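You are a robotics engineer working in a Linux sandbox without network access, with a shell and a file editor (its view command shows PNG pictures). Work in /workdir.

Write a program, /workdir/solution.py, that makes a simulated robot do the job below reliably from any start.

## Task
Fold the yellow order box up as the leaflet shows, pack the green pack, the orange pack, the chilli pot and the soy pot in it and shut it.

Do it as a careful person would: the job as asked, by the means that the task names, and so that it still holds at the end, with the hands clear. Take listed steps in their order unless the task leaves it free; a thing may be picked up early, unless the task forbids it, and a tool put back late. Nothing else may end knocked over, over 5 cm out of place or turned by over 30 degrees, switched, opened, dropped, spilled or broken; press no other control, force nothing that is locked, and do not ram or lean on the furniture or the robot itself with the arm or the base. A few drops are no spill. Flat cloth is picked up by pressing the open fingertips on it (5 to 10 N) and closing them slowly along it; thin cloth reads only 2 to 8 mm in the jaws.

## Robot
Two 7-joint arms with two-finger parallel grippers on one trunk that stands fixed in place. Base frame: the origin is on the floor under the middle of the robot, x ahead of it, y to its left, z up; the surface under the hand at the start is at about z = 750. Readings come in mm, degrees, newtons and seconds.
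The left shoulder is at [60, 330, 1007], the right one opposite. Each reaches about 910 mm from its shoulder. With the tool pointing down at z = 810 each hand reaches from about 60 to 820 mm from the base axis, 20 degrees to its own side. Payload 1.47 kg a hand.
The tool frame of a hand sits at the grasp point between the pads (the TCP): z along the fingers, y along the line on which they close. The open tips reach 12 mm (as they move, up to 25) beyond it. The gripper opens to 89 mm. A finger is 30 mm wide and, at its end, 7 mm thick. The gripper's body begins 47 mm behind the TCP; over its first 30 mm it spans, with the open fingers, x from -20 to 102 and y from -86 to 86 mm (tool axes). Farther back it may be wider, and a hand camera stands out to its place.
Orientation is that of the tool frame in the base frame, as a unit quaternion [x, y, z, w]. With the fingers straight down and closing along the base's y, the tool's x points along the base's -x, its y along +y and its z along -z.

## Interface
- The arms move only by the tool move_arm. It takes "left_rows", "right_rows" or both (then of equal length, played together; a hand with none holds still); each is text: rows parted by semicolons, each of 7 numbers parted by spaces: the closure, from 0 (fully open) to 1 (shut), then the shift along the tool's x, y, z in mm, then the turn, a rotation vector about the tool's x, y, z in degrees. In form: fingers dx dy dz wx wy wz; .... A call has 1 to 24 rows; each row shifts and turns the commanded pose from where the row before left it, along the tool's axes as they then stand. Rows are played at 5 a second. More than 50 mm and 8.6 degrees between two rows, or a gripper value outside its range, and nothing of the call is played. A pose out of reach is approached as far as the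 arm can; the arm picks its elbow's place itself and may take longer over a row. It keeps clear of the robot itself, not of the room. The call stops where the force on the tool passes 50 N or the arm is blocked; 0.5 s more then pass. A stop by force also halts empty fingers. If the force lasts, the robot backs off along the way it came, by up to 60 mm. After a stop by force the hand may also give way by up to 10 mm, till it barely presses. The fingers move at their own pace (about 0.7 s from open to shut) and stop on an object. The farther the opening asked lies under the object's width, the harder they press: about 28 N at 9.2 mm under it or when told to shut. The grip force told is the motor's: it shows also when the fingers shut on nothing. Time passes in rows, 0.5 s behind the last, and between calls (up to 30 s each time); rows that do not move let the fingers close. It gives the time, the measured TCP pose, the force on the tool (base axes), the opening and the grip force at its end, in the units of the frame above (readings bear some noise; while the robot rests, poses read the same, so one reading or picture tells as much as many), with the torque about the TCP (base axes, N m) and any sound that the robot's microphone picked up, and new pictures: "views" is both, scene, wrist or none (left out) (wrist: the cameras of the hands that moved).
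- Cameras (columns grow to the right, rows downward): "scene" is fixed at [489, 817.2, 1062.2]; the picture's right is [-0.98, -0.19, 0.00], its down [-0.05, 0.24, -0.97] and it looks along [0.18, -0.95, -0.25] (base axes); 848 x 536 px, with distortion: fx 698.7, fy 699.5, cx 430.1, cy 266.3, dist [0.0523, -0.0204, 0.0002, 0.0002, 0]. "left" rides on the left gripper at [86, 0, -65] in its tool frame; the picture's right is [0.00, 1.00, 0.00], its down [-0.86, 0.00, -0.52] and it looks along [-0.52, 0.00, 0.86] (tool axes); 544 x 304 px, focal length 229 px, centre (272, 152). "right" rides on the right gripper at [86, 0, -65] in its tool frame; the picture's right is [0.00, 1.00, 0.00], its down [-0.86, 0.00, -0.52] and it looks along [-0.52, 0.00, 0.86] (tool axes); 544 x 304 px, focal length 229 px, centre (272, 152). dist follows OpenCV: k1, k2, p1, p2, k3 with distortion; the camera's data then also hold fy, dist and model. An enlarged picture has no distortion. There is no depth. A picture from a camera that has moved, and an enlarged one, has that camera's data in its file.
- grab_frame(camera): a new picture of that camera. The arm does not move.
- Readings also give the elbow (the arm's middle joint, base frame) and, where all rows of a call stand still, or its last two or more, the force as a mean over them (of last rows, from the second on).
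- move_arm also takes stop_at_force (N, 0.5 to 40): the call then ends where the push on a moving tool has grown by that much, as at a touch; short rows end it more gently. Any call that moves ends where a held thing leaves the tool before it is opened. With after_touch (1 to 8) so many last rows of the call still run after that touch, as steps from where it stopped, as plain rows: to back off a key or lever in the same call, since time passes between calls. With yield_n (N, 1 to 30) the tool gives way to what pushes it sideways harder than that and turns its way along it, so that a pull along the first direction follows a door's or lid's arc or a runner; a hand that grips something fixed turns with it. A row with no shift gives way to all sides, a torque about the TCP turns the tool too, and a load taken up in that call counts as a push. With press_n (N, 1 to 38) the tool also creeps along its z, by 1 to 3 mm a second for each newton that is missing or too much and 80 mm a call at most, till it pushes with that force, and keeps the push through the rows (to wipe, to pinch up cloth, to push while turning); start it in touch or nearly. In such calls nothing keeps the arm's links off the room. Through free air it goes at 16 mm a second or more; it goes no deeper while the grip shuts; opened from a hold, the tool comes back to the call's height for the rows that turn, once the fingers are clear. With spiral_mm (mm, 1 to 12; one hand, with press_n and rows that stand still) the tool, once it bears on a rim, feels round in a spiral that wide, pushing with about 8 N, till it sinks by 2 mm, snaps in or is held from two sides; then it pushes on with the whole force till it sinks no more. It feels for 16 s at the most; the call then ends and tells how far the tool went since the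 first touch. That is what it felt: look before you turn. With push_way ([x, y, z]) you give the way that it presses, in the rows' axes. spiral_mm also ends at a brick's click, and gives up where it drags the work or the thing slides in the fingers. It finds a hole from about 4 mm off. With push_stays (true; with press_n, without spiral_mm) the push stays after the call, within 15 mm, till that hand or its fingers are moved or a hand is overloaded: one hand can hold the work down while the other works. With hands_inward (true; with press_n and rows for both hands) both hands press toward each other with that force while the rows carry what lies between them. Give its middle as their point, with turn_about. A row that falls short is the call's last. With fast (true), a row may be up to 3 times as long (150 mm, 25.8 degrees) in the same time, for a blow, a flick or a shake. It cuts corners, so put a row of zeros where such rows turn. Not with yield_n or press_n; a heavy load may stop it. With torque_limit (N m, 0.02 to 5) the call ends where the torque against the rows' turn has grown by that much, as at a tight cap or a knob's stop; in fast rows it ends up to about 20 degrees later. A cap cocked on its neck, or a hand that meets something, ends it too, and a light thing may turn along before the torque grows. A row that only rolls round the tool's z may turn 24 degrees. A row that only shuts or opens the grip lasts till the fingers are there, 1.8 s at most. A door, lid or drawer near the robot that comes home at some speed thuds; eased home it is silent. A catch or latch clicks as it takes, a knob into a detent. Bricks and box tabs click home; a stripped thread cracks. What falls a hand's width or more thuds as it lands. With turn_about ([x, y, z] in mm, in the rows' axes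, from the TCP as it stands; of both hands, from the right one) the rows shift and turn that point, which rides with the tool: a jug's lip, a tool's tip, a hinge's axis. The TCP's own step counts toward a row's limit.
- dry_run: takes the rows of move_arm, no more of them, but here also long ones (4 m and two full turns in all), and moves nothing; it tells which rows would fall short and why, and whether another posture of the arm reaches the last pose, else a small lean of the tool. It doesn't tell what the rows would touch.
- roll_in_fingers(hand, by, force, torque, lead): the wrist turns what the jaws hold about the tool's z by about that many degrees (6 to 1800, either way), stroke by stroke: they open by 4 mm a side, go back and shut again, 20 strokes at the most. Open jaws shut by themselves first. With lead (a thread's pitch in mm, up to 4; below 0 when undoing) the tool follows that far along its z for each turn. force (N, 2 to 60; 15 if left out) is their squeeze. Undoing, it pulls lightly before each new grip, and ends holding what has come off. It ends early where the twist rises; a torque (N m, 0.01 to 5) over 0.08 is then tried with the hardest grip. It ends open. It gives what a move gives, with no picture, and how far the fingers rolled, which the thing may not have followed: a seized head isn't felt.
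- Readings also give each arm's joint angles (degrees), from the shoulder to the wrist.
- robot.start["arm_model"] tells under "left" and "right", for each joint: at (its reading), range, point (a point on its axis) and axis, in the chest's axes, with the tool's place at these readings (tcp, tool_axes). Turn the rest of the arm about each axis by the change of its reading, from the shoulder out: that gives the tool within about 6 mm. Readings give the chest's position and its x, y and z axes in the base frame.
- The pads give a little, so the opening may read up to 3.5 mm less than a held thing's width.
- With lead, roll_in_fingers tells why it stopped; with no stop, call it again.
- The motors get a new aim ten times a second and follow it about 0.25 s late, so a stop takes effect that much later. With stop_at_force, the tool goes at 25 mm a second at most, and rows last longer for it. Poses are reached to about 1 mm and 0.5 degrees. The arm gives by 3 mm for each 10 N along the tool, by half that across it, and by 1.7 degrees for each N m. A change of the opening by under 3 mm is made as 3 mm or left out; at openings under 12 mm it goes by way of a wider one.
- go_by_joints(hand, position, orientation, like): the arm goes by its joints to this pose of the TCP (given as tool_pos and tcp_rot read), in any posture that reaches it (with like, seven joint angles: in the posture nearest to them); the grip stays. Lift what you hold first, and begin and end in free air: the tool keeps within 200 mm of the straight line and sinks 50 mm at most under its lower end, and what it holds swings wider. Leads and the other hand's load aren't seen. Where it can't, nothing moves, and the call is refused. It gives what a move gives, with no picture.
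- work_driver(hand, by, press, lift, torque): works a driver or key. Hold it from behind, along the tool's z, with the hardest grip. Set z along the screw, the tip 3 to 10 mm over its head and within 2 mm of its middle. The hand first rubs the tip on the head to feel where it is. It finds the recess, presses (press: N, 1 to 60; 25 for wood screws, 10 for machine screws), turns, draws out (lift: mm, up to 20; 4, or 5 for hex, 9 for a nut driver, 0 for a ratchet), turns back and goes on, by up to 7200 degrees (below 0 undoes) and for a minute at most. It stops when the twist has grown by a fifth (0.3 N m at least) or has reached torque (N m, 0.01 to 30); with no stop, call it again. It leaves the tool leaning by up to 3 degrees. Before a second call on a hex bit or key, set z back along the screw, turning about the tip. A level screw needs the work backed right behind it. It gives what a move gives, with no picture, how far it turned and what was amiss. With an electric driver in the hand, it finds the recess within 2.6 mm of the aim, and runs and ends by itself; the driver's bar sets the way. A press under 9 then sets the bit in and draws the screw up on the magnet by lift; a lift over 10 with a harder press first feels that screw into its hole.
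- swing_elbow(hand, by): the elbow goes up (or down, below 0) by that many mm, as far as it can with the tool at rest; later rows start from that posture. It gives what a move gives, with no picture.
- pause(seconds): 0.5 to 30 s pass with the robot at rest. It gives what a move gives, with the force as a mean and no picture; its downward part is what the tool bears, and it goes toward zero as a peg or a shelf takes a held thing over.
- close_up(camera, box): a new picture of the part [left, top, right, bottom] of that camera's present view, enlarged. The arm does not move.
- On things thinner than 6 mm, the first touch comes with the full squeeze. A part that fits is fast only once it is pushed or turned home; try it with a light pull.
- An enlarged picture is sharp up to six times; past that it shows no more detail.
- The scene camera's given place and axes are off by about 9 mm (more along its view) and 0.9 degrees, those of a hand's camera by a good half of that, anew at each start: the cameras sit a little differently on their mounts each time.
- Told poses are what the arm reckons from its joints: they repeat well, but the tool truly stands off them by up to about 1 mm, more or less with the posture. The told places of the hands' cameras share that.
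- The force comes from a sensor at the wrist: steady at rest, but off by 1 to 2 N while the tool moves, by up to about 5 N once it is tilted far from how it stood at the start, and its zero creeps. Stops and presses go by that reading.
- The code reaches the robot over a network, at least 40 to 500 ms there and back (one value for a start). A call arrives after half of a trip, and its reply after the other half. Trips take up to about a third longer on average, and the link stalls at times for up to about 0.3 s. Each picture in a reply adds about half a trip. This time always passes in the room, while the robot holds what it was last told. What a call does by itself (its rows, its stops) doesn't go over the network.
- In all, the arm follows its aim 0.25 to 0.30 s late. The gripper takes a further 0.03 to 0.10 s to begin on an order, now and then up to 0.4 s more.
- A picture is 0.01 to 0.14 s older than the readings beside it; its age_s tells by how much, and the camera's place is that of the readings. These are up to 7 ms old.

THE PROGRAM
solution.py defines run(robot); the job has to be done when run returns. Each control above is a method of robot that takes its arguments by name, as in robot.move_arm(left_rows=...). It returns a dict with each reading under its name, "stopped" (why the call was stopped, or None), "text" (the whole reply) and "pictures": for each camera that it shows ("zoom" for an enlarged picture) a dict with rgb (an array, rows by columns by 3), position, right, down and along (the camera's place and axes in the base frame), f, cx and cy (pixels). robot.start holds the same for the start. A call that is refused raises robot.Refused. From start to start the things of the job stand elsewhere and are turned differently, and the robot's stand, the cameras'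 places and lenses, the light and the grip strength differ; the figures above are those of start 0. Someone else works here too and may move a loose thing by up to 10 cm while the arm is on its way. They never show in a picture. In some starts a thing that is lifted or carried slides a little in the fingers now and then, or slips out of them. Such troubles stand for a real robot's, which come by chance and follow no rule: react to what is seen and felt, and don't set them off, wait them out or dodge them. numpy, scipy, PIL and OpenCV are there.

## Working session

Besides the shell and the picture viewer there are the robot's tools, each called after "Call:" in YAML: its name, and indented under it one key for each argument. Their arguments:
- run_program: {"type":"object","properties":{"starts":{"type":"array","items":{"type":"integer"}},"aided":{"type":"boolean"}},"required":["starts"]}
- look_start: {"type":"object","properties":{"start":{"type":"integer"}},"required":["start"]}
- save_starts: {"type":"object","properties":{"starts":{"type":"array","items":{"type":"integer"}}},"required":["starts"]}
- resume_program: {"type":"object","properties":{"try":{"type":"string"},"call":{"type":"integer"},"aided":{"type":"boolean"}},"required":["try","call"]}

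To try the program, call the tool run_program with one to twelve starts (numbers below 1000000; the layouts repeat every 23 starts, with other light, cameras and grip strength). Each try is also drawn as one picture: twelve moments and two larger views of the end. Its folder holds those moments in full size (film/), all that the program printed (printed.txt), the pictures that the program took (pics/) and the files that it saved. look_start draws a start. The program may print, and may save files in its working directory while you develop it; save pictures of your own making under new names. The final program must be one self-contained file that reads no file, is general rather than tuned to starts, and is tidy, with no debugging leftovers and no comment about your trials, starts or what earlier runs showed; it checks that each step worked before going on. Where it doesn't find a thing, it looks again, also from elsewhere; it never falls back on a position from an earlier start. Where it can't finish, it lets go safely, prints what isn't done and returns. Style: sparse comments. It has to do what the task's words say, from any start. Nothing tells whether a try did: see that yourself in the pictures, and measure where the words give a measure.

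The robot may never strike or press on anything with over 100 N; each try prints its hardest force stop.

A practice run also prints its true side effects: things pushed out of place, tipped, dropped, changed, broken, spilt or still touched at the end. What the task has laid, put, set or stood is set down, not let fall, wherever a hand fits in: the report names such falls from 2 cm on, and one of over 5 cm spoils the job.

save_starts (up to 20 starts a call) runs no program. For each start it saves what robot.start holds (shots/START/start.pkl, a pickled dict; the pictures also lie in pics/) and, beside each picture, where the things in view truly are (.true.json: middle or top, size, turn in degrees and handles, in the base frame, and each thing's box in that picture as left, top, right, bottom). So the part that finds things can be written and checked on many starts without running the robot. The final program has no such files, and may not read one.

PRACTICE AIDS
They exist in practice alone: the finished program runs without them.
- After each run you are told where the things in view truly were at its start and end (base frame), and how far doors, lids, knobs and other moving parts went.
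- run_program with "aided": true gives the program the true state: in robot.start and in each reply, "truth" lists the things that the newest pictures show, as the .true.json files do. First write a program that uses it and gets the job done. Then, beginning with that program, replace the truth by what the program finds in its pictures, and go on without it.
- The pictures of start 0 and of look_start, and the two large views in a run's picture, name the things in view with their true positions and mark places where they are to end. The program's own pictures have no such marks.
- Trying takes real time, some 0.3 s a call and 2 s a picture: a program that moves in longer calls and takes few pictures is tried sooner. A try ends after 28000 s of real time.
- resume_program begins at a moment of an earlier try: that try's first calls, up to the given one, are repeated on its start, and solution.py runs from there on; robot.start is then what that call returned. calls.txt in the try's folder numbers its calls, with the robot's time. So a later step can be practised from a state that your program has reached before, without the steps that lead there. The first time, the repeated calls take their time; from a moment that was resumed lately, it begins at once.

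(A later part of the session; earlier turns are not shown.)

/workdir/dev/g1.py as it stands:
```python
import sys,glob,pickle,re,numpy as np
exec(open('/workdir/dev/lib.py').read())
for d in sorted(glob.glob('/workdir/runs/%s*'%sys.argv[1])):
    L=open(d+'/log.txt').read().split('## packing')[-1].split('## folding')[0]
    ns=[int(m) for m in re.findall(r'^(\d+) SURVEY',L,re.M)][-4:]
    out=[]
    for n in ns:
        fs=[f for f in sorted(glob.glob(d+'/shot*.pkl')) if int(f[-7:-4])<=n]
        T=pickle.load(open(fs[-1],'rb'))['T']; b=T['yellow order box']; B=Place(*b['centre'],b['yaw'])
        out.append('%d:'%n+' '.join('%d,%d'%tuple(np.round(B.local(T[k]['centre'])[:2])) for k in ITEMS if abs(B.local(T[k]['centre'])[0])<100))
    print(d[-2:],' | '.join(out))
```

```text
truly, parts that move: yellow order box left outer wall turns from 90 (shut) to 0 (open) degrees: -0 at the start, -0 to 90.4 on the way, 89.6 at the end; yellow order box left wall top turns from 90 (shut) to 0 (open) degrees: 0 at the start, 0 to 103.4 on the way, 96.1 at the end; yellow order box right front ear turns from 90 (shut) to 0 (open) degrees: -0 at the start, -0 to 159 on the way, 89.5 at the end; yellow order box left back ear turns from 90 (shut) to 0 (open) degrees: 0 at the start, -72.3 to 151.5 on the way, 89.5 at the end; yellow order box left inner wall turns from 90 (shut) to 0 (open) degrees: 0 at the start, 0 to 102.7 on the way, 83.1 at the end; yellow order box front wall turns from 90 (shut) to 0 (open) degrees: 0 at the start, 0 to 134.8 on the way, 89.3 at the end; yellow order box left front ear turns from 90 (shut) to 0 (open) degrees: -0 at the start, -0 to 159.4 on the way, 89.5 at the end; yellow order box right outer wall turns from 90 (shut) to 0 (open) degrees: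 -0 at the start, -0 to 90.4 on the way, 89.5 at the end
The box is folded, packed and shut.

start 87: the program ran to its end; ended at 1085 s after 455 calls; force stops 0; side effects: none; picture: runs/055_start87/film.png
truly, at the start (base frame, mm): yellow order box middle [574.0, -153.0, 751.0], turned -88.0 degrees; green pack middle [541.0, 204.0, 764.0], turned -86.0 degrees; yellow order box inside top [578.0, -153.0, 752.0], turned -88.0 degrees; orange pack middle [528.0, -431.0, 764.0], turned -101.0 degrees; chilli pot middle [645.0, 212.0, 764.0], turned -77.0 degrees; soy pot middle [687.0, -407.0, 764.0], turned -111.0 degrees; yellow order box right inner wall middle [582.0, -341.0, 751.0], turned to 0.0 degrees (shut 90.0, open 0.0); yellow order box right wall top middle [581.0, -311.0, 751.0], turned to 0.0 degrees (shut 90.0, open 0.0); yellow order box right outer wall middle [579.0, -280.0, 751.0], turned to -0.0 degrees (shut 90.0, open 0.0); yellow order box left front ear middle [484.0, -35.0, 751.0], turned to -0.0 degrees (shut 90.0, open 0.0); yellow order box left inner wall middle [567.0, 35.0, 751.0], turned to 0.0 degrees (shut 90.0, open 0.0); yellow order box right front ear middle [494.0, -278.0, 751.0], turned to -0.0 degrees (shut 90.0, open 0.0); yellow order box left wall top middle [568.0, 5.0, 751.0], turned to 0.0 degrees (shut 90.0, open 0.0); yellow order box left outer wall middle [569.0, -26.0, 751.0], turned to -0.0 degrees (shut 90.0, open 0.0); yellow order box right back ear middle [665.0, -271.0, 751.0], turned to 0.0 degrees (shut 90.0, open 0.0); yellow order box left back ear middle [655.0, -28.0, 751.0], turned to 0.0 degrees (shut 90.0, open 0.0)
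truly, at the end (base frame, mm): yellow order box right wall top middle [487.0, -117.0, 808.0], turned to 86.7 degrees (shut 90.0, open 0.0); yellow order box left wall top middle [490.0, 75.0, 808.0], turned to 96.5 degrees (shut 90.0, open 0.0); yellow order box right outer wall middle [487.0, -119.0, 780.0], turned to 89.5 degrees (shut 90.0, open 0.0); yellow order box right lid wing middle [486.0, -109.0, 785.0], turned to 96.0 degrees (shut 90.0, open 0.0); yellow order box right inner wall middle [487.0, -114.0, 780.0], turned to 92.6 degrees (shut 90.0, open 0.0); yellow order box left outer wall middle [490.0, 78.0, 780.0], turned to 89.6 degrees (shut 90.0, open 0.0); yellow order box left lid wing middle [489.0, 64.0, 785.0], turned to 103.2 degrees (shut 90.0, open 0.0); yellow order box left inner wall middle [490.0, 72.0, 779.0], turned to 82.8 degrees (shut 90.0, open 0.0); yellow order box lid middle [489.0, -21.0, 806.0], turned to 91.0 degrees (shut 90.0, open 0.0); yellow order box back wall middle [547.0, -22.0, 780.0], turned to 91.1 degrees (shut 90.0, open 0.0); yellow order box front wall middle [430.0, -20.0, 779.0], turned to 89.3 degrees (shut 90.0, open 0.0)
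truly, parts that move: yellow order box right inner wall turns from 90 (shut) to 0 (open) degrees: 0 at the start, -0.2 to 118.2 on the way, 92.6 at the end; yellow order box right wall top turns from 90 (shut) to 0 (open) degrees: 0 at the start, -0.3 to 88.2 on the way, 86.7 at the end; yellow order box right outer wall turns from 90 (shut) to 0 (open) degrees: -0 at the start, -0.4 to 90.4 on the way, 89.5 at the end; yellow order box left front ear turns from 90 (shut) to 0 (open) degrees: -0 at the start, -0.1 to 158 on the way, 89.5 at the end; yellow order box left inner wall turns from 90 (shut) to 0 (open) degrees: 0 at the start, 0 to 102 on the way, 82.8 at the end; yellow order box right front ear turns from 90 (shut) to 0 (open) degrees: -0 at the start, -0.1 to 156.7 on the way, 89.5 at the end; yellow order box left wall top turns from 90 (shut) to 0 (open) degrees: 0 at the start, 0 to 102.1 on the way, 96.5 at the end; yellow order box left outer wall turns from 90 (shut) to 0 (open) degrees: -0 at the start, -0 to 90.4 on the way, 89.6 at the end
The box is folded, packed and shut.

start 88: the program ran to its end; ended at 1141 s after 448 calls; force stops 0; side effects: none; picture: runs/055_start88/film.png
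truly, at the start (base frame, mm): yellow order box middle [620.0, -182.0, 751.0], turned -89.0 degrees; green pack middle [575.0, 209.0, 764.0], turned -76.0 degrees; yellow order box inside top [624.0, -182.0, 752.0], turned -89.0 degrees; orange pack middle [612.0, -455.0, 764.0], turned -99.0 degrees; chilli pot middle [718.0, 188.0, 764.0], turned -61.0 degrees; soy pot middle [729.0, -454.0, 764.0], turned -87.0 degrees; yellow order box left front ear middle [532.0, -62.0, 751.0], turned to -0.0 degrees (shut 90.0, open 0.0); yellow order box right front ear middle [537.0, -306.0, 751.0], turned to -0.0 degrees (shut 90.0, open 0.0); yellow order box left inner wall middle [615.0, 6.0, 751.0], turned to 0.0 degrees (shut 90.0, open 0.0); yellow order box left wall top middle [616.0, -24.0, 751.0], turned to 0.0 degrees (shut 90.0, open 0.0); yellow order box front wall middle [533.0, -184.0, 751.0], turned to 0.0 degrees (shut 90.0, open 0.0); yellow order box left outer wall middle [617.0, -55.0, 751.0], turned to -0.0 degrees (shut 90.0, open 0.0); yellow order box right outer wall middle [623.0, -309.0, 751.0], turned to -0.0 degrees (shut 90.0, open 0.0); yellow order box right wall top middle [624.0, -340.0, 751.0], turned to 0.0 degrees (shut 90.0, open 0.0); yellow order box right inner wall middle [624.0, -370.0, 751.0], turned to 0.0 degrees (shut 90.0, open 0.0); yellow order box right back ear middle [708.0, -302.0, 751.0], turned to 0.0 degrees (shut 90.0, open 0.0)
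truly, at the end (base frame, mm): yellow order box left wall top middle [541.0, 77.0, 808.0], turned to 94.3 degrees (shut 90.0, open 0.0); yellow order box right wall top middle [534.0, -115.0, 808.0], turned to 91.3 degrees (shut 90.0, open 0.0); yellow order box left outer wall middle [542.0, 80.0, 780.0], turned to 89.6 degrees (shut 90.0, open 0.0); yellow order box left lid wing middle [540.0, 66.0, 785.0], turned to 103.2 degrees (shut 90.0, open 0.0); yellow order box right outer wall middle [534.0, -117.0, 780.0], turned to 89.5 degrees (shut 90.0, open 0.0); yellow order box right lid wing middle [533.0, -106.0, 785.0], turned to 95.7 degrees (shut 90.0, open 0.0); yellow order box left inner wall middle [541.0, 75.0, 780.0], turned to 85.5 degrees (shut 90.0, open 0.0); yellow order box right inner wall middle [534.0, -112.0, 780.0], turned to 88.0 degrees (shut 90.0, open 0.0); yellow order box lid middle [538.0, -19.0, 806.0], turned to 91.0 degrees (shut 90.0, open 0.0); yellow order box back wall middle [596.0, -21.0, 780.0], turned to 91.1 degrees (shut 90.0, open 0.0); yellow order box front wall middle [479.0, -16.0, 779.0], turned to 89.3 degrees (shut 90.0, open 0.0)
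truly, parts that move: yellow order box left front ear turns from 90 (shut) to 0 (open) degrees: -0 at the start, -0 to 161.2 on the way, 89.5 at the end; yellow order box right front ear turns from 90 (shut) to 0 (open) degrees: -0 at the start, -0 to 159.8 on the way, 89.5 at the end; yellow order box left inner wall turns from 90 (shut) to 0 (open) degrees: 0 at the start, 0 to 103.1 on the way, 85.5 at the end; yellow order box left wall top turns from 90 (shut) to 0 (open) degrees: 0 at the start, 0 to 103.2 on the way, 94.3 at the end; yellow order box front wall turns from 90 (shut) to 0 (open) degrees: 0 at the start, 0 to 133.7 on the way, 89.3 at the end; yellow order box left outer wall turns from 90 (shut) to 0 (open) degrees: -0 at the start, -0 to 90.4 on the way, 89.6 at the end; yellow order box right outer wall turns from 90 (shut) to 0 (open) degrees: -0 at the start, -0 to 90.4 on the way, 89.5 at the end; yellow order box right wall top turns from 90 (shut) to 0 (open) degrees: 0 at the start, -0.2 to 100.3 on the way, 91.3 at the end
The box is folded, packed and shut.

start 90: the program ran to its end; ended at 1141 s after 491 calls; force stops 0; side effects: none; picture: runs/055_start90/film.png
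truly, at the start (base frame, mm): yellow order box middle [439.0, 115.0, 751.0], turned -92.0 degrees; green pack middle [419.0, 393.0, 764.0], turned -101.0 degrees; yellow order box inside top [443.0, 115.0, 752.0], turned -92.0 degrees; orange pack middle [437.0, -202.0, 764.0], turned -70.0 degrees; chilli pot middle [557.0, 396.0, 764.0], turned -79.0 degrees; soy pot middle [549.0, -250.0, 764.0], turned -69.0 degrees; yellow order box left inner wall middle [445.0, 303.0, 751.0], turned to 0.0 degrees (shut 90.0, open 0.0); yellow order box left wall top middle [444.0, 273.0, 751.0], turned to 0.0 degrees (shut 90.0, open 0.0); yellow order box left outer wall middle [443.0, 242.0, 751.0], turned to -0.0 degrees (shut 90.0, open 0.0); yellow order box left back ear middle [528.0, 234.0, 751.0], turned to 0.0 degrees (shut 90.0, open 0.0); yellow order box right inner wall middle [433.0, -73.0, 751.0], turned to 0.0 degrees (shut 90.0, open 0.0); yellow order box right back ear middle [520.0, -9.0, 751.0], turned to 0.0 degrees (shut 90.0, open 0.0); yellow order box right wall top middle [433.0, -42.0, 751.0], turned to 0.0 degrees (shut 90.0, open 0.0); yellow order box left front ear middle [357.0, 240.0, 751.0], turned to -0.0 degrees (shut 90.0, open 0.0); yellow order box left lid wing middle [617.0, 221.0, 751.0], turned to 0.0 degrees (shut 90.0, open 0.0); yellow order box right outer wall middle [434.0, -12.0, 751.0], turned to -0.0 degrees (shut 90.0, open 0.0)
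truly, at the end (base frame, mm): yellow order box left wall top middle [477.0, 164.0, 808.0], turned to 93.6 degrees (shut 90.0, open 0.0); yellow order box right wall top middle [485.0, -28.0, 808.0], turned to 87.0 degrees (shut 90.0, open 0.0); yellow order box left outer wall middle [477.0, 167.0, 780.0], turned to 89.6 degrees (shut 90.0, open 0.0); yellow order box right outer wall middle [486.0, -30.0, 780.0], turned to 89.5 degrees (shut 90.0, open 0.0); yellow order box right lid wing middle [484.0, -20.0, 785.0], turned to 95.5 degrees (shut 90.0, open 0.0); yellow order box left lid wing middle [476.0, 153.0, 785.0], turned to 103.2 degrees (shut 90.0, open 0.0); yellow order box left inner wall middle [477.0, 162.0, 780.0], turned to 86.5 degrees (shut 90.0, open 0.0); yellow order box right inner wall middle [485.0, -25.0, 780.0], turned to 92.2 degrees (shut 90.0, open 0.0); yellow order box lid middle [481.0, 68.0, 806.0], turned to 90.9 degrees (shut 90.0, open 0.0); yellow order box back wall middle [539.0, 71.0, 780.0], turned to 91.2 degrees (shut 90.0, open 0.0); yellow order box front wall middle [422.0, 65.0, 779.0], turned to 89.3 degrees (shut 90.0, open 0.0); yellow order box tuck flap middle [424.0, 66.0, 778.0], turned to 88.7 degrees (shut 90.0, open 0.0); box leaflet middle [871.0, 87.0, 883.0], turned -83.0 degrees
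truly, parts that move: yellow order box left inner wall turns from 90 (shut) to 0 (open) degrees: 0 at the start, 0 to 103.1 on the way, 86.5 at the end; yellow order box left wall top turns from 90 (shut) to 0 (open) degrees: 0 at the start, 0 to 103.4 on the way, 93.6 at the end; yellow order box left outer wall turns from 90 (shut) to 0 (open) degrees: -0 at the start, -0 to 90.4 on the way, 89.6 at the end; yellow order box left back ear turns from 90 (shut) to 0 (open) degrees: 0 at the start, -65.1 to 146.9 on the way, 89.5 at the end; yellow order box right inner wall turns from 90 (shut) to 0 (open) degrees: 0 at the start, 0 to 113.5 on the way, 92.2 at the end; yellow order box right back ear turns from 90 (shut) to 0 (open) degrees: 0 at the start, -65.1 to 147.2 on the way, 89.5 at the end; yellow order box right wall top turns from 90 (shut) to 0 (open) degrees: 0 at the start, -0.3 to 88.5 on the way, 87 at the end; yellow order box left front ear turns from 90 (shut) to 0 (open) degrees: -0 at the start, -0 to 160 on the way, 89.5 at the end
The box is folded, packed and shut.

start 91: the program ran to its end; ended at 1468 s after 577 calls; force stops 0; side effects: none; picture: runs/055_start91/film.png
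truly, at the start (base frame, mm): yellow order box middle [463.0, -1.0, 751.0], turned -111.0 degrees; green pack middle [452.0, 323.0, 764.0], turned -84.0 degrees; yellow order box inside top [467.0, -3.0, 752.0], turned -111.0 degrees; orange pack middle [463.0, -267.0, 764.0], turned -111.0 degrees; chilli pot middle [569.0, 319.0, 764.0], turned -111.0 degrees; soy pot middle [554.0, -258.0, 764.0], turned -84.0 degrees; yellow order box right wall top middle [408.0, -149.0, 751.0], turned to 0.0 degrees (shut 90.0, open 0.0); yellow order box right outer wall middle [419.0, -120.0, 751.0], turned to -0.0 degrees (shut 90.0, open 0.0); yellow order box right inner wall middle [397.0, -178.0, 751.0], turned to 0.0 degrees (shut 90.0, open 0.0); yellow order box right back ear middle [501.0, -145.0, 751.0], turned to 0.0 degrees (shut 90.0, open 0.0); yellow order box left front ear middle [426.0, 143.0, 751.0], turned to -0.0 degrees (shut 90.0, open 0.0); yellow order box right front ear middle [341.0, -85.0, 751.0], turned to -0.0 degrees (shut 90.0, open 0.0); yellow order box left wall top middle [519.0, 146.0, 751.0], turned to 0.0 degrees (shut 90.0, open 0.0); yellow order box left inner wall middle [529.0, 175.0, 751.0], turned to 0.0 degrees (shut 90.0, open 0.0); yellow order box right lid wing middle [588.0, -167.0, 751.0], turned to 0.0 degrees (shut 90.0, open 0.0); yellow order box left outer wall middle [508.0, 117.0, 751.0], turned to -0.0 degrees (shut 90.0, open 0.0)
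truly, at the end (base frame, mm): yellow order box left wall top middle [486.0, 123.0, 808.0], turned to 95.4 degrees (shut 90.0, open 0.0); yellow order box right wall top middle [479.0, -70.0, 808.0], turned to 89.7 degrees (shut 90.0, open 0.0); yellow order box left outer wall middle [486.0, 125.0, 780.0], turned to 89.6 degrees (shut 90.0, open 0.0); yellow order box left lid wing middle [484.0, 112.0, 785.0], turned to 103.2 degrees (shut 90.0, open 0.0); yellow order box right outer wall middle [479.0, -72.0, 780.0], turned to 89.6 degrees (shut 90.0, open 0.0); yellow order box left inner wall middle [486.0, 120.0, 780.0], turned to 83.9 degrees (shut 90.0, open 0.0); yellow order box right lid wing middle [478.0, -59.0, 785.0], turned to 101.6 degrees (shut 90.0, open 0.0); yellow order box right inner wall middle [479.0, -67.0, 780.0], turned to 90.4 degrees (shut 90.0, open 0.0); yellow order box lid middle [482.0, 27.0, 806.0], turned to 90.9 degrees (shut 90.0, open 0.0); yellow order box back wall middle [540.0, 25.0, 780.0], turned to 91.2 degrees (shut 90.0, open 0.0); yellow order box front wall middle [423.0, 29.0, 779.0], turned to 89.2 degrees (shut 90.0, open 0.0); yellow order box tuck flap middle [425.0, 29.0, 778.0], turned to 88.7 degrees (shut 90.0, open 0.0)
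truly, parts that move: yellow order box right wall top turns from 90 (shut) to 0 (open) degrees: 0 at the start, -0.3 to 99.8 on the way, 89.7 at the end; yellow order box right outer wall turns from 90 (shut) to 0 (open) degrees: -0 at the start, -0 to 90.4 on the way, 89.6 at the end; yellow order box right inner wall turns from 90 (shut) to 0 (open) degrees: 0 at the start, -0.1 to 92 on the way, 90.4 at the end; yellow order box right back ear turns from 90 (shut) to 0 (open) degrees: 0 at the start, -73.7 to 148.4 on the way, 89.5 at the end; yellow order box left front ear turns from 90 (shut) to 0 (open) degrees: -0 at the start, -0 to 159.7 on the way, 89.5 at the end; yellow order box right front ear turns from 90 (shut) to 0 (open) degrees: -0 at the start, -0.1 to 159.5 on the way, 89.5 at the end; yellow order box left wall top turns from 90 (shut) to 0 (open) degrees: 0 at the start, 0 to 103.2 on the way, 95.4 at the end; yellow order box left inner wall turns from 90 (shut) to 0 (open) degrees: 0 at the start, 0 to 102.4 on the way, 83.9 at the end
The chilli pot slipped out of the fingers.
The soy pot slipped out of the fingers.
The box is folded, packed and shut.

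start 77: the program ran to its end; ended at 1219 s after 499 calls; force stops 0; side effects: none; picture: runs/055_start77/film.png
truly, at the start (base frame, mm): yellow order box middle [388.0, 69.0, 751.0], turned -88.0 degrees; green pack middle [367.0, 392.0, 764.0], turned -78.0 degrees; yellow order box inside top [392.0, 69.0, 752.0], turned -88.0 degrees; orange pack middle [420.0, -227.0, 764.0], turned -80.0 degrees; chilli pot middle [528.0, 388.0, 764.0], turned -76.0 degrees; soy pot middle [508.0, -259.0, 764.0], turned -109.0 degrees; yellow order box left inner wall middle [380.0, 257.0, 751.0], turned to 0.0 degrees (shut 90.0, open 0.0); yellow order box left wall top middle [381.0, 226.0, 751.0], turned to 0.0 degrees (shut 90.0, open 0.0); yellow order box left back ear middle [468.0, 194.0, 751.0], turned to 0.0 degrees (shut 90.0, open 0.0); yellow order box left outer wall middle [382.0, 195.0, 751.0], turned to -0.0 degrees (shut 90.0, open 0.0); yellow order box left lid wing middle [558.0, 187.0, 751.0], turned to 0.0 degrees (shut 90.0, open 0.0); yellow order box left front ear middle [297.0, 187.0, 751.0], turned to -0.0 degrees (shut 90.0, open 0.0); yellow order box back wall middle [475.0, 72.0, 751.0], turned to -0.0 degrees (shut 90.0, open 0.0); yellow order box right outer wall middle [393.0, -58.0, 751.0], turned to -0.0 degrees (shut 90.0, open 0.0); yellow order box right wall top middle [394.0, -89.0, 751.0], turned to 0.0 degrees (shut 90.0, open 0.0); yellow order box right inner wall middle [395.0, -119.0, 751.0], turned to 0.0 degrees (shut 90.0, open 0.0)
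truly, at the end (base frame, mm): yellow order box right wall top middle [493.0, -35.0, 808.0], turned to 94.4 degrees (shut 90.0, open 0.0); yellow order box left wall top middle [491.0, 158.0, 808.0], turned to 90.0 degrees (shut 90.0, open 0.0); yellow order box right outer wall middle [493.0, -37.0, 780.0], turned to 89.6 degrees (shut 90.0, open 0.0); yellow order box right lid wing middle [492.0, -24.0, 785.0], turned to 101.5 degrees (shut 90.0, open 0.0); yellow order box left outer wall middle [491.0, 160.0, 780.0], turned to 89.5 degrees (shut 90.0, open 0.0); yellow order box right inner wall middle [493.0, -32.0, 780.0], turned to 84.8 degrees (shut 90.0, open 0.0); yellow order box left lid wing middle [490.0, 147.0, 785.0], turned to 103.2 degrees (shut 90.0, open 0.0); yellow order box left inner wall middle [491.0, 155.0, 780.0], turned to 89.8 degrees (shut 90.0, open 0.0); yellow order box lid middle [492.0, 61.0, 806.0], turned to 91.2 degrees (shut 90.0, open 0.0); yellow order box back wall middle [550.0, 62.0, 780.0], turned to 90.8 degrees (shut 90.0, open 0.0); yellow order box front wall middle [433.0, 61.0, 779.0], turned to 89.3 degrees (shut 90.0, open 0.0); box leaflet middle [858.0, 81.0, 883.0], turned -86.0 degrees
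truly, parts that move: yellow order box left inner wall turns from 90 (shut) to 0 (open) degrees: 0 at the start, 0 to 90.3 on the way, 89.8 at the end; yellow order box left wall top turns from 90 (shut) to 0 (open) degrees: 0 at the start, 0 to 103.3 on the way, 90 at the end; yellow order box left back ear turns from 90 (shut) to 0 (open) degrees: 0 at the start, -57.7 to 153.8 on the way, 89.5 at the end; yellow order box left outer wall turns from 90 (shut) to 0 (open) degrees: -0 at the start, -0.1 to 90.4 on the way, 89.5 at the end; yellow order box left lid wing turns from 90 (shut) to 0 (open) degrees: 0 at the start, 0 to 172 on the way, 103.2 at the end; yellow order box left front ear turns from 90 (shut) to 0 (open) degrees: -0 at the start, -0.1 to 160.5 on the way, 89.5 at the end; yellow order box back wall turns from 90 (shut) to 0 (open) degrees: -0 at the start, -0 to 162.1 on the way, 90.8 at the end; yellow order box right outer wall turns from 90 (shut) to 0 (open) degrees: -0 at the start, -0 to 90.4 on the way, 89.6 at the end
The green pack slipped out of the fingers.
The box is folded, packed and shut.

start 79: the program ran to its end; ended at 1265 s after 475 calls; force stops 0; side effects: none; picture: runs/055_start79/film.png
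truly, at the start (base frame, mm): yellow order box middle [545.0, -35.0, 751.0], turned -52.0 degrees; green pack middle [527.0, 304.0, 764.0], turned -87.0 degrees; yellow order box inside top [548.0, -33.0, 752.0], turned -52.0 degrees; orange pack middle [540.0, -308.0, 764.0], turned -81.0 degrees; chilli pot middle [665.0, 292.0, 764.0], turned -94.0 degrees; soy pot middle [690.0, -356.0, 764.0], turned -83.0 degrees; yellow order box left back ear middle [538.0, 113.0, 751.0], turned to 0.0 degrees (shut 90.0, open 0.0); yellow order box left inner wall middle [430.0, 113.0, 751.0], turned to 0.0 degrees (shut 90.0, open 0.0); yellow order box left wall top middle [448.0, 89.0, 751.0], turned to 0.0 degrees (shut 90.0, open 0.0); yellow order box left lid wing middle [615.0, 160.0, 751.0], turned to 0.0 degrees (shut 90.0, open 0.0); yellow order box left outer wall middle [467.0, 65.0, 751.0], turned to -0.0 degrees (shut 90.0, open 0.0); yellow order box left front ear middle [403.0, 9.0, 751.0], turned to -0.0 degrees (shut 90.0, open 0.0); yellow order box back wall middle [614.0, 18.0, 751.0], turned to -0.0 degrees (shut 90.0, open 0.0); yellow order box lid middle [682.0, 71.0, 751.0], turned to 0.0 degrees (shut 90.0, open 0.0); yellow order box tuck flap middle [747.0, 121.0, 751.0], turned to -0.0 degrees (shut 90.0, open 0.0); yellow order box front wall middle [477.0, -88.0, 751.0], turned to 0.0 degrees (shut 90.0, open 0.0)
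truly, at the end (base frame, mm): yellow order box right wall top middle [487.0, -109.0, 808.0], turned to 91.6 degrees (shut 90.0, open 0.0); yellow order box left wall top middle [477.0, 83.0, 808.0], turned to 94.5 degrees (shut 90.0, open 0.0); yellow order box right outer wall middle [487.0, -112.0, 780.0], turned to 89.6 degrees (shut 90.0, open 0.0); yellow order box right lid wing middle [485.0, -101.0, 785.0], turned to 96.7 degrees (shut 90.0, open 0.0); yellow order box left outer wall middle [477.0, 85.0, 780.0], turned to 89.6 degrees (shut 90.0, open 0.0); yellow order box right inner wall middle [487.0, -107.0, 780.0], turned to 88.5 degrees (shut 90.0, open 0.0); yellow order box left lid wing middle [477.0, 72.0, 785.0], turned to 103.2 degrees (shut 90.0, open 0.0); yellow order box left inner wall middle [477.0, 80.0, 780.0], turned to 85.1 degrees (shut 90.0, open 0.0); yellow order box lid middle [482.0, -13.0, 806.0], turned to 91.1 degrees (shut 90.0, open 0.0); yellow order box back wall middle [540.0, -10.0, 780.0], turned to 91.0 degrees (shut 90.0, open 0.0); yellow order box front wall middle [423.0, -16.0, 779.0], turned to 89.3 degrees (shut 90.0, open 0.0)
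truly, parts that move: yellow order box left back ear turns from 90 (shut) to 0 (open) degrees: 0 at the start, -68.9 to 149 on the way, 89.5 at the end; yellow order box left inner wall turns from 90 (shut) to 0 (open) degrees: 0 at the start, 0 to 101.7 on the way, 85.1 at the end; yellow order box left wall top turns from 90 (shut) to 0 (open) degrees: 0 at the start, 0 to 103.3 on the way, 94.5 at the end; yellow order box left lid wing turns from 90 (shut) to 0 (open) degrees: 0 at the start, 0 to 172 on the way, 103.2 at the end; yellow order box left outer wall turns from 90 (shut) to 0 (open) degrees: -0 at the start, -0 to 90.4 on the way, 89.6 at the end; yellow order box left front ear turns from 90 (shut) to 0 (open) degrees: -0 at the start, -0 to 160.2 on the way, 89.5 at the end; yellow order box back wall turns from 90 (shut) to 0 (open) degrees: -0 at the start, -0 to 164.2 on the way, 91 at the end; yellow order box lid turns from 90 (shut) to 0 (open) degrees: 0 at the start, -4.2 to 91.1 on the way, 91.1 at the end
The box is folded, packed and shut.

start 69: the program ran to its end; ended at 492 s after 190 calls; force stops 0; side effects: none; picture: runs/055_start69/film.png
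truly, at the start (base frame, mm): yellow order box middle [614.0, -117.0, 751.0], turned 16.0 degrees; green pack middle [527.0, 298.0, 764.0], turned -103.0 degrees; yellow order box inside top [613.0, -113.0, 752.0], turned 16.0 degrees; orange pack middle [521.0, -351.0, 764.0], turned -71.0 degrees; chilli pot middle [666.0, 297.0, 764.0], turned -119.0 degrees; soy pot middle [667.0, -305.0, 764.0], turned -76.0 degrees; yellow order box left inner wall middle [434.0, -170.0, 751.0], turned to 0.0 degrees (shut 90.0, open 0.0); yellow order box left wall top middle [463.0, -161.0, 751.0], turned to 0.0 degrees (shut 90.0, open 0.0); yellow order box left outer wall middle [493.0, -153.0, 751.0], turned to -0.0 degrees (shut 90.0, open 0.0); yellow order box left front ear middle [522.0, -233.0, 751.0], turned to -0.0 degrees (shut 90.0, open 0.0); yellow order box left back ear middle [474.0, -69.0, 751.0], turned to 0.0 degrees (shut 90.0, open 0.0); yellow order box left lid wing middle [458.0, 20.0, 751.0], turned to 0.0 degrees (shut 90.0, open 0.0); yellow order box front wall middle [639.0, -200.0, 751.0], turned to 0.0 degrees (shut 90.0, open 0.0); yellow order box back wall middle [590.0, -33.0, 751.0], turned to -0.0 degrees (shut 90.0, open 0.0); yellow order box tuck flap middle [542.0, 129.0, 751.0], turned to -0.0 degrees (shut 90.0, open 0.0); yellow order box lid middle [566.0, 49.0, 751.0], turned to 0.0 degrees (shut 90.0, open 0.0)
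truly, at the end (base frame, mm): yellow order box middle [476.0, -14.0, 751.0], turned -89.0 degrees; green pack middle [526.0, 355.0, 764.0], turned -102.0 degrees; yellow order box inside top [480.0, -14.0, 752.0], turned -89.0 degrees; orange pack middle [522.0, -376.0, 764.0], turned -71.0 degrees; chilli pot middle [666.0, 297.0, 764.0], turned -119.0 degrees; soy pot middle [669.0, -330.0, 764.0], turned -76.0 degrees; yellow order box left inner wall middle [473.0, 174.0, 751.0], turned to -0.0 degrees (shut 90.0, open 0.0); yellow order box right inner wall middle [479.0, -202.0, 751.0], turned to 0.0 degrees (shut 90.0, open 0.0); yellow order box left wall top middle [473.0, 143.0, 751.0], turned to 0.0 degrees (shut 90.0, open 0.0); yellow order box right wall top middle [479.0, -172.0, 751.0], turned to 0.2 degrees (shut 90.0, open 0.0); yellow order box left outer wall middle [474.0, 113.0, 751.0], turned to -0.0 degrees (shut 90.0, open 0.0); yellow order box right outer wall middle [478.0, -141.0, 751.0], turned to -0.0 degrees (shut 90.0, open 0.0); yellow order box left back ear middle [559.0, 109.0, 751.0], turned to 0.0 degrees (shut 90.0, open 0.0); yellow order box right back ear middle [563.0, -135.0, 751.0], turned to 0.0 degrees (shut 90.0, open 0.0); yellow order box left front ear middle [389.0, 106.0, 751.0], turned to 0.0 degrees (shut 90.0, open 0.0); yellow order box right front ear middle [393.0, -137.0, 751.0], turned to 0.0 degrees (shut 90.0, open 0.0)
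truly, parts that move: yellow order box left inner wall turns from 90 (shut) to 0 (open) degrees: 0 at the start, 0 to 0 on the way, -0 at the end; yellow order box left wall top turns from 90 (shut) to 0 (open) degrees: 0 at the start, 0 to 0 on the way, 0 at the end; yellow order box left outer wall turns from 90 (shut) to 0 (open) degrees: -0 at the start, -0 to -0 on the way, -0 at the end; yellow order box left front ear turns from 90 (shut) to 0 (open) degrees: -0 at the start, -0 to -0 on the way, 0 at the end; yellow order box left back ear turns from 90 (shut) to 0 (open) degrees: 0 at the start, 0 to 0 on the way, 0 at the end; yellow order box left lid wing turns from 90 (shut) to 0 (open) degrees: 0 at the start, 0 to 0 on the way, 0 at the end; yellow order box front wall turns from 90 (shut) to 0 (open) degrees: 0 at the start, 0 to 0 on the way, 0 at the end; yellow order box back wall turns from 90 (shut) to 0 (open) degrees: -0 at the start, -0 to -0 on the way, -0 at the end
Stopped: the blank did not come to the table's edge. Not done: laying the blank at the table's edge; raising the front and back walls; turning the ears in; rolling the side walls in; packing; folding the lid's flaps; shutting the lid; .

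start 70: the program ran to its end; ended at 1083 s after 467 calls; force stops 0; side effects: none; picture: runs/055_start70/film.png
truly, at the start (base frame, mm): yellow order box middle [465.0, -111.0, 751.0], turned -67.0 degrees; green pack middle [431.0, 215.0, 764.0], turned -92.0 degrees; yellow order box inside top [469.0, -109.0, 752.0], turned -67.0 degrees; orange pack middle [448.0, -406.0, 764.0], turned -82.0 degrees; chilli pot middle [585.0, 243.0, 764.0], turned -112.0 degrees; soy pot middle [564.0, -361.0, 764.0], turned -86.0 degrees; yellow order box left back ear middle [496.0, 35.0, 751.0], turned to 0.0 degrees (shut 90.0, open 0.0); yellow order box left inner wall middle [391.0, 62.0, 751.0], turned to 0.0 degrees (shut 90.0, open 0.0); yellow order box left wall top middle [403.0, 34.0, 751.0], turned to 0.0 degrees (shut 90.0, open 0.0); yellow order box left lid wing middle [582.0, 60.0, 751.0], turned to 0.0 degrees (shut 90.0, open 0.0); yellow order box left outer wall middle [415.0, 6.0, 751.0], turned to -0.0 degrees (shut 90.0, open 0.0); yellow order box right front ear middle [434.0, -256.0, 751.0], turned to -0.0 degrees (shut 90.0, open 0.0); yellow order box front wall middle [385.0, -145.0, 751.0], turned to 0.0 degrees (shut 90.0, open 0.0); yellow order box left front ear middle [339.0, -32.0, 751.0], turned to -0.0 degrees (shut 90.0, open 0.0); yellow order box back wall middle [545.0, -77.0, 751.0], turned to -0.0 degrees (shut 90.0, open 0.0); yellow order box right outer wall middle [515.0, -228.0, 751.0], turned to -0.0 degrees (shut 90.0, open 0.0)
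truly, at the end (base frame, mm): yellow order box right wall top middle [491.0, -113.0, 808.0], turned to 86.8 degrees (shut 90.0, open 0.0); yellow order box left wall top middle [483.0, 79.0, 808.0], turned to 96.1 degrees (shut 90.0, open 0.0); yellow order box right outer wall middle [491.0, -116.0, 780.0], turned to 89.5 degrees (shut 90.0, open 0.0); yellow order box right lid wing middle [490.0, -103.0, 785.0], turned to 101.4 degrees (shut 90.0, open 0.0); yellow order box left outer wall middle [483.0, 81.0, 780.0], turned to 89.6 degrees (shut 90.0, open 0.0); yellow order box right inner wall middle [491.0, -110.0, 780.0], turned to 92.4 degrees (shut 90.0, open 0.0); yellow order box left lid wing middle [482.0, 68.0, 785.0], turned to 103.2 degrees (shut 90.0, open 0.0); yellow order box left inner wall middle [483.0, 76.0, 779.0], turned to 83.2 degrees (shut 90.0, open 0.0); yellow order box left front ear middle [450.0, 77.0, 778.0], turned to 89.5 degrees (shut 90.0, open 0.0); yellow order box lid middle [487.0, -17.0, 806.0], turned to 91.1 degrees (shut 90.0, open 0.0); yellow order box back wall middle [545.0, -15.0, 780.0], turned to 91.0 degrees (shut 90.0, open 0.0); yellow order box front wall middle [428.0, -20.0, 779.0], turned to 89.3 degrees (shut 90.0, open 0.0); yellow order box tuck flap middle [430.0, -20.0, 778.0], turned to 88.5 degrees (shut 90.0, open 0.0); box leaflet middle [885.0, -77.0, 883.0], turned -95.0 degrees
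truly, parts that move: yellow order box left back ear turns from 90 (shut) to 0 (open) degrees: 0 at the start, -50.9 to 147.2 on the way, 89.5 at the end; yellow order box left inner wall turns from 90 (shut) to 0 (open) degrees: 0 at the start, 0 to 101.1 on the way, 83.2 at the end; yellow order box left wall top turns from 90 (shut) to 0 (open) degrees: 0 at the start, 0 to 103.4 on the way, 96.1 at the end; yellow order box left lid wing turns from 90 (shut) to 0 (open) degrees: 0 at the start, 0 to 172 on the way, 103.2 at the end; yellow order box left outer wall turns from 90 (shut) to 0 (open) degrees: -0 at the start, -0 to 90.4 on the way, 89.6 at the end; yellow order box right front ear turns from 90 (shut) to 0 (open) degrees: -0 at the start, -0 to 158.9 on the way, 89.5 at the end; yellow order box front wall turns from 90 (shut) to 0 (open) degrees: 0 at the start, 0 to 135.2 on the way, 89.3 at the end; yellow order box left front ear turns from 90 (shut) to 0 (open) degrees: -0 at the start, -0.1 to 158.1 on the way, 89.5 at the end
The box is folded, packed and shut.

start 71: the program ran to its end; ended at 1079 s after 453 calls; force stops 0; side effects: none; picture: runs/055_start71/film.png
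truly, at the start (base frame, mm): yellow order box middle [578.0, 7.0, 751.0], turned -72.0 degrees; green pack middle [574.0, 370.0, 764.0], turned -93.0 degrees; yellow order box inside top [581.0, 9.0, 752.0], turned -72.0 degrees; orange pack middle [572.0, -253.0, 764.0], turned -82.0 degrees; chilli pot middle [687.0, 326.0, 764.0], turned -64.0 degrees; soy pot middle [707.0, -308.0, 764.0], turned -113.0 degrees; yellow order box right front ear middle [535.0, -135.0, 751.0], turned to -0.0 degrees (shut 90.0, open 0.0); yellow order box front wall middle [495.0, -20.0, 751.0], turned to 0.0 degrees (shut 90.0, open 0.0); yellow order box left front ear middle [458.0, 96.0, 751.0], turned to -0.0 degrees (shut 90.0, open 0.0); yellow order box left inner wall middle [518.0, 186.0, 751.0], turned to 0.0 degrees (shut 90.0, open 0.0); yellow order box left wall top middle [528.0, 157.0, 751.0], turned to 0.0 degrees (shut 90.0, open 0.0); yellow order box right outer wall middle [617.0, -113.0, 751.0], turned to -0.0 degrees (shut 90.0, open 0.0); yellow order box left outer wall middle [538.0, 128.0, 751.0], turned to -0.0 degrees (shut 90.0, open 0.0); yellow order box right wall top middle [627.0, -142.0, 751.0], turned to 0.0 degrees (shut 90.0, open 0.0); yellow order box right inner wall middle [637.0, -171.0, 751.0], turned to 0.0 degrees (shut 90.0, open 0.0); yellow order box left back ear middle [620.0, 150.0, 751.0], turned to 0.0 degrees (shut 90.0, open 0.0)
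truly, at the end (base frame, mm): yellow order box left wall top middle [532.0, 130.0, 808.0], turned to 91.3 degrees (shut 90.0, open 0.0); yellow order box right wall top middle [530.0, -62.0, 808.0], turned to 87.5 degrees (shut 90.0, open 0.0); yellow order box left outer wall middle [532.0, 133.0, 780.0], turned to 89.6 degrees (shut 90.0, open 0.0); yellow order box right outer wall middle [530.0, -64.0, 780.0], turned to 89.5 degrees (shut 90.0, open 0.0); yellow order box right lid wing middle [528.0, -54.0, 785.0], turned to 95.3 degrees (shut 90.0, open 0.0); yellow order box left lid wing middle [531.0, 119.0, 785.0], turned to 103.2 degrees (shut 90.0, open 0.0); yellow order box left inner wall middle [532.0, 128.0, 780.0], turned to 88.8 degrees (shut 90.0, open 0.0); yellow order box right inner wall middle [530.0, -59.0, 780.0], turned to 91.7 degrees (shut 90.0, open 0.0); yellow order box lid middle [531.0, 34.0, 806.0], turned to 90.8 degrees (shut 90.0, open 0.0); yellow order box back wall middle [589.0, 33.0, 780.0], turned to 91.3 degrees (shut 90.0, open 0.0); yellow order box front wall middle [472.0, 35.0, 779.0], turned to 89.2 degrees (shut 90.0, open 0.0); yellow order box tuck flap middle [474.0, 35.0, 778.0], turned to 88.8 degrees (shut 90.0, open 0.0)
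truly, parts that move: yellow order box right front ear turns from 90 (shut) to 0 (open) degrees: -0 at the start, -0.1 to 156.5 on the way, 89.5 at the end; yellow order box front wall turns from 90 (shut) to 0 (open) degrees: 0 at the start, 0 to 137 on the way, 89.2 at the end; yellow order box left front ear turns from 90 (shut) to 0 (open) degrees: -0 at the start, -0.1 to 159.4 on the way, 89.5 at the end; yellow order box left inner wall turns from 90 (shut) to 0 (open) degrees: 0 at the start, 0 to 102.7 on the way, 88.8 at the end; yellow order box left wall top turns from 90 (shut) to 0 (open) degrees: 0 at the start, 0 to 103.6 on the way, 91.3 at the end; yellow order box right outer wall turns from 90 (shut) to 0 (open) degrees: -0 at the start, -0.3 to 90.5 on the way, 89.5 at the end; yellow order box left outer wall turns from 90 (shut) to 0 (open) degrees: -0 at the start, -0 to 90.4 on the way, 89.6 at the end; yellow order box right wall top turns from 90 (shut) to 0 (open) degrees: 0 at the start, -0.3 to 88.9 on the way, 87.5 at the end
The box is folded, packed and shut.
```

```bash
cd /workdir && ./S 055 6 && cut -c1-150 runs/055_start69/log.txt | tail -42
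```

```text
== 055_start69 190 end:    t 490
   d d d d d d d d
   FAILED Failed("the blank did not come to the table's edge")
== 055_start70 467 DONE:   t 1082
   d d bent 162/['160'] ears[80,82,76,76] lat20 lat21
   14 felt [ 463.9 -105.   751.6]  J 0,0,69,101 8,-5,32,12 Ry -522 z 1299 1231 t 36
== 055_start71 453 DONE:   t 1079
   d d bent 162/['158'] ears[82,84,76,76] lat22 lat20
   326 spot orange pack 0.83 at [538. -13.] e [ 2. -5.] 0 tilt 0/0 z 752/766 yaw 91
== 055_start77 499 DONE:   t 1218
   d d bent 162/['162'] ears[84,82,80,78] lat21 lat20
   327 carried False:  | box [ 1 -3  0] -1 rF[-1 -1  0]
== 055_start79 475 DONE:   t 1263
   d d d d bent 164/['164'] ears[84,86,80,78] lat20 lat21
== 055_start82 499 DONE:   t 1156
   d d d bent 163/['163'] ears[80,82,74,74] lat21 lat21
   14 felt [569.5  37.7 750.9] [0  J 0,0,70,85 12,-11,50,22 Ry -501 z 1255 1181 t 36
   153 SURVEY q 0.52 at [483. -19.] -91 back 0/20: front=1 back=20 | box [ 1  4 20] 1 tilt 19
== 055_start85 467 DONE:   t 1152
   d d d bent 162/['160'] ears[82,82,76,74] lat21 lat21
   14 felt [591.7 -24.5 751.7] [0  J 0,0,70,92 12,-10,48,16 Ry -428 z 1247 1193 t 38
== 055_start86 476 DONE:   t 1149
   d d d bent 165/['166'] ears[82,82,78,76] lat20 lat21
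   14 felt [450.5 -92.3 751.3] [-  J 0,0,68,102 7,-4,32,14 Ry -488 z 1301 1259 t 37
== 055_start87 455 DONE:   t 1084
   d d d bent 163/['158'] ears[80,80,76,76] lat21 lat21
   12 felt [ 569.5 -155.   753. ]  J -6,1,71,96 8,-6,39,3 Ry -488 z 1281 1239 t 35
== 055_start88 448 DONE:   t 1140
   d d bent 163/['162'] ears[84,84,78,76] lat21 lat21
   12 felt [ 627.8 -173.2  751.6]  J -8,2,72,96 8,-7,45,0 Ry -430 z 1280 1210 t 35
   78 spot green pack 0.68 at [548. 337.] e [-24.  -5.] -180 tilt 0/0 z 749/764 yaw 105
   235 under 2.1  J 3,129,33,-14 25,50,47,-44 Ry -402 z 1277 1155 t 600
== 055_start90 491 DONE:   t 1140
   d d bent 162/['164'] ears[82,82,76,74] lat21 lat21
== 055_start91 577 DONE:   t 1466
   d d bent 164/['166'] ears[84,82,78,78] lat20 lat21
   371 carried False:  | box [-1 -1  1] 0 lF[-1  1 -1]
   385 spot chilli pot 1.01 at [502. 298.] e [-9. -1.]  tilt 79/180 z 749/765 yaw 87 F
   387 spot chilli pot 1.36 at [502. 299.] e [-9. -0.]  tilt 79/180 z 749/765 yaw 80 F
   407 spot chilli pot 0.98 at [459. 292.] e [-6.  2.]  tilt 79/79 z 749/767 yaw 73 F
   410 spot chilli pot 1.39 at [465. 295.] e [-0.  5.]  tilt 79/79 z 749/767 yaw 347 F
   456 carried False:  | box [-1 -1  1] 0 lF[-1  0 -1]
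32 spot chilli pot 0.71 at [668. 300.] e [2. 3.]  tilt 0/0 z 750/764 yaw 0 
32 spot soy pot 0.76 at [ 669. -306.] e [ 2. -1.]  tilt 0/0 z 750/764 yaw 0 
## laying the blank at the table's edge
39 felt [379.7 175.6 740.4] [-0.7  0.2  0. ]:  | box [-1  0  0] -1 | J -5,0,23,25 0,0,69,80 Ry -322 z 1281 1293 t 130
44 felt [379.8 -75.7 743.2] [-0.5  0.2 -0.1]:  | box [-1  0  0] -1 | J 8,-5,36,55 0,0,69,80 Ry -322 z 1245 1293 t 143
46 edge [395.2 175.  750.2] -90.0:  | box [-1  0  0] -1 | J 8,-6,34,56 0,0,69,80 Ry -322 z 1245 1293 t 144
50 spot green pack 0.84 at [526. 298.] e [-1.  0.] 1 tilt 0/0 z 750/764 yaw 258 
55 gripped 50.0 17.9:  | box [-1  0  0] -1 | J -11,5,34,-11 0,0,69,80 Ry -322 z 1249 1293 t 165
57 carried True:  | box [-1  0  0] -1 | J -13,5,35,-18 0,0,69,80 Ry -322 z 1273 1293 t 168
62 spot orange pack 0.82 at [ 520. -351.] e [-1. -0.] 0 tilt 0/0 z 750/764 yaw 289 
67 gripped 50.0 18.1:  | box [-1  0  0] -1 | J -13,2,46,-16 -2,1,34,-22 Ry -332 z 1272 1272 t 188
69 carried True:  | box [-1  0  0] -1 | J -13,2,46,-16 -3,1,35,-26 Ry -338 z 1290 1274 t 190
73 spot soy pot 0.77 at [ 668. -305.] e [0. 0.]  tilt 0/0 z 750/764 yaw 0 
78 gripped 38.4 8.5:  | box [-1  0  0] -1 | J -13,2,46,-16 -2,2,48,-1 Ry -338 z 1290 1199 t 206
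80 carried True:  | box [-1  0  0] -1 | J -13,2,46,-16 -3,2,49,-3 Ry -323 z 1290 1201 t 208
88 spot green pack 0.82 at [524. 358.] e [-2.  3.] 0 tilt 0/0 z 750/764 yaw 258 
88 spot orange pack 0.87 at [ 523. -378.] e [ 1. -2.] 0 tilt 0/0 z 750/764 yaw 289 
88 spot chilli pot 0.72 at [668. 300.] e [2. 3.]  tilt 0/0 z 750/764 yaw 0 
88 spot soy pot 0.75 at [ 672. -331.] e [ 2. -1.]  tilt 0/0 z 750/764 yaw 0 
96 SURVEY q 0.97 at [ 617. -116.] 17 :  | box [-2  1  0] -1 | J 0,0,71,97 7,0,69,81 Ry -328 z 1232 1200 t 261
102 dragged:  | box [-70 100   0] -3 rF[ 1 -2  7] | J 0,0,71,97 19,-16,39,27 Ry -325 z 1281 1199 t 278
107 SURVEY q 0.93 at [519. -40.] 14 :  | box [0 0 0] 0 | J 0,0,71,97 6,0,69,81 Ry -324 z 1281 1232 t 288
114 dragged:  | box [-43  33   0] -93 rF[3 0 9] | J 0,0,71,97 2,-1,29,114 Ry -324 z 1281 1140 t 307
STOP 115 stopped in row 3 (right hand): the held thing left the tool; the comma
120 SURVEY q 0.96 at [468. -20.] -79 :  | box [ 0 -1  0] -0 | J -2,0,69,94 -3,0,69,85 Ry -318 z 1281 1268 t 318
125 dragged:  | box [-3  6  0] -6 rF[0 2 6] | J -2,0,69,94 0,0,30,-66 Ry -318 z 1293 1266 t 335
131 SURVEY q 0.98 at [472. -16.] -85 :  | box [ 0 -1  0] -1 | J -2,0,68,94 3,0,68,88 Ry -323 z 1293 1268 t 348
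137 dragged:  | box [-2  3  0] -3 rF[0 2 7] | J -2,0,68,94 0,0,30,-66 Ry -323 z 1302 1267 t 366
142 SURVEY q 0.99 at [475. -14.] -88 :  | box [ 0 -2  0] -0 | J -2,0,68,94 1,0,68,89 Ry -323 z 1302 1267 t 377
148 dragged:  | box [ 0 -1  0] -0 rF[ 0 -2  9] | J -2,0,68,94 0,0,31,-66 Ry -323 z 1302 1267 t 394
STOP 149 stopped in row 3 (right hand): the held thing left the tool; the comma
154 SURVEY q 0.99 at [475. -14.] -88 :  | box [ 0 -1  0] 0 | J -2,0,68,94 1,0,68,89 Ry -322 z 1302 1267 t 406
160 dragged:  | box [ 0 -1  0] -1 rF[ 0 -2  9] | J -2,0,68,94 0,1,31,-67 Ry -322 z 1302 1268 t 423
STOP 161 stopped in row 3 (right hand): the held thing left the tool; the comma
166 SURVEY q 0.99 at [476. -14.] -88 :  | box [ 0 -2  0] -1 | J -2,0,68,94 1,0,68,89 Ry -322 z 1302 1268 t 435
172 dragged:  | box [ 0 -2  0] -1 rF[ 0 -1  7] | J -1,0,68,94 0,0,31,-66 Ry -322 z 1302 1268 t 452
177 SURVEY q 0.99 at [476. -14.] -88 :  | box [ 0 -2  0] -1 | J -1,0,68,94 1,0,68,89 Ry -321 z 1302 1268 t 462
183 dragged:  | box [0 0 0] -1 rF[ 0 -2  8] | J -1,0,68,94 0,0,31,-67 Ry -321 z 1302 1268 t 479
STOP 184 stopped in row 3 (right hand): the held thing left the tool; the comma
189 SURVEY q 0.98 at [478. -14.] -89 :  | box [ 0 -2  0] -0 | J -1,0,68,94 1,0,68,89 Ry -322 z 1303 1268 t 490
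FAILED Failed("the blank did not come to the table's edge") 
190 end:  | box [ 0 -2  0] -0 | J -1,0,68,94 1,0,68,89 Ry -322 z 1303 1303 t 490
```

```bash
cd /workdir && grep -h pinch\  runs/055_*/log.txt | grep -v wing | cut -c1-60; python3 dev/g1.py 055
```

```text
277 pinch 6.5 28.5:  | box [ 0 -1  0] 0 rF[0 0 2] | J 8,67,3
262 pinch 6.4 25.4:  | box [0 0 0] 0 | J 4,58,44,57 4,-51,16
291 pinch 6.4 27.8:  | box [ 0 -3  1] -0 rF[-1 -1  0] | J -3
276 pinch 6.3 28.1:  | box [0 1 0] -1 | J 6,64,39,59 14,-64,
300 pinch 6.3 22.1:  | box [0 1 1] -1 lF[1 0 2] | J 4,63,39,
262 pinch 6.4 27.9:  | box [ 0 -1  0] 0 | J 1,58,42,60 10,-5
282 pinch 6.5 26.8:  | box [-1 -1  1] 0 | J 11,68,36,60 29,-
258 pinch 6.4 27.5: Louter=0 | box [-1  0 -1] -0 | J 5,63,40
254 pinch 6.4 28.4:  | box [-1 -1  0] -0 | J 2,59,42,61 9,-5
284 pinch 6.5 25.7:  | box [-1 -1  1] 1 rF[ 1 -1  4] | J -4,
291 pinch 6.5 27.0: Rtop=90 | box [-1  0  1] 0 | J -1,60,43,
69 154: | 166: | 177: | 189:
70 342:-41,5 42,4 | 371:-62,5 62,3 1,31 | 392:-62,5 62,4 1,31 1,-21 | 416:-46,6 47,3 1,31 1,-21
71 326:-42,6 42,3 | 357:-62,6 61,4 1,31 | 378:-63,6 63,4 1,31 1,-18 | 402:-47,5 44,4 -2,32 0,-18
77 374:-42,7 40,7 | 403:-63,7 62,8 0,30 | 422:-63,7 62,8 0,30 -1,-18 | 448:-48,8 46,8 0,30 -1,-18
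79 346:-42,4 41,3 | 380:-61,4 63,3 2,33 | 401:-62,4 63,3 2,33 0,-18 | 425:-45,3 45,3 1,33 0,-18
82 370:-43,1 43,5 | 404:-61,1 62,5 1,27 | 425:-62,2 63,5 1,27 0,-20 | 449:-45,2 46,6 1,27 0,-20
85 339:-42,5 42,5 | 371:-63,5 62,4 0,33 | 392:-63,5 62,4 0,33 -2,-15 | 416:-46,4 45,3 -2,32 -2,-15
86 348:-41,3 42,4 | 380:-61,2 63,4 2,28 | 401:-62,2 63,4 2,28 2,-21 | 425:-46,2 45,4 0,28 2,-21
87 326:-41,6 42,5 | 360:-61,6 63,5 0,30 | 381:-61,6 63,5 0,30 0,-18 | 405:-46,5 45,5 -1,30 0,-18
88 323:-43,2 42,4 | 352:-62,2 62,4 -1,29 | 373:-63,2 62,4 -1,29 -1,-17 | 397:-48,2 44,4 -2,29 -1,-17
90 364:-42,-1 41,3 | 395:-64,-1 60,3 0,25 | 414:-64,-1 60,3 0,25 -2,-22 | 440:-47,0 45,2 -1,25 -2,-22
91 464:-62,2 62,3 -1,32 | 484:-62,2 62,3 -1,32 | 503:-62,2 62,3 -1,32 0,-18 | 527:-46,2 45,4 -1,32 -1,-18
```

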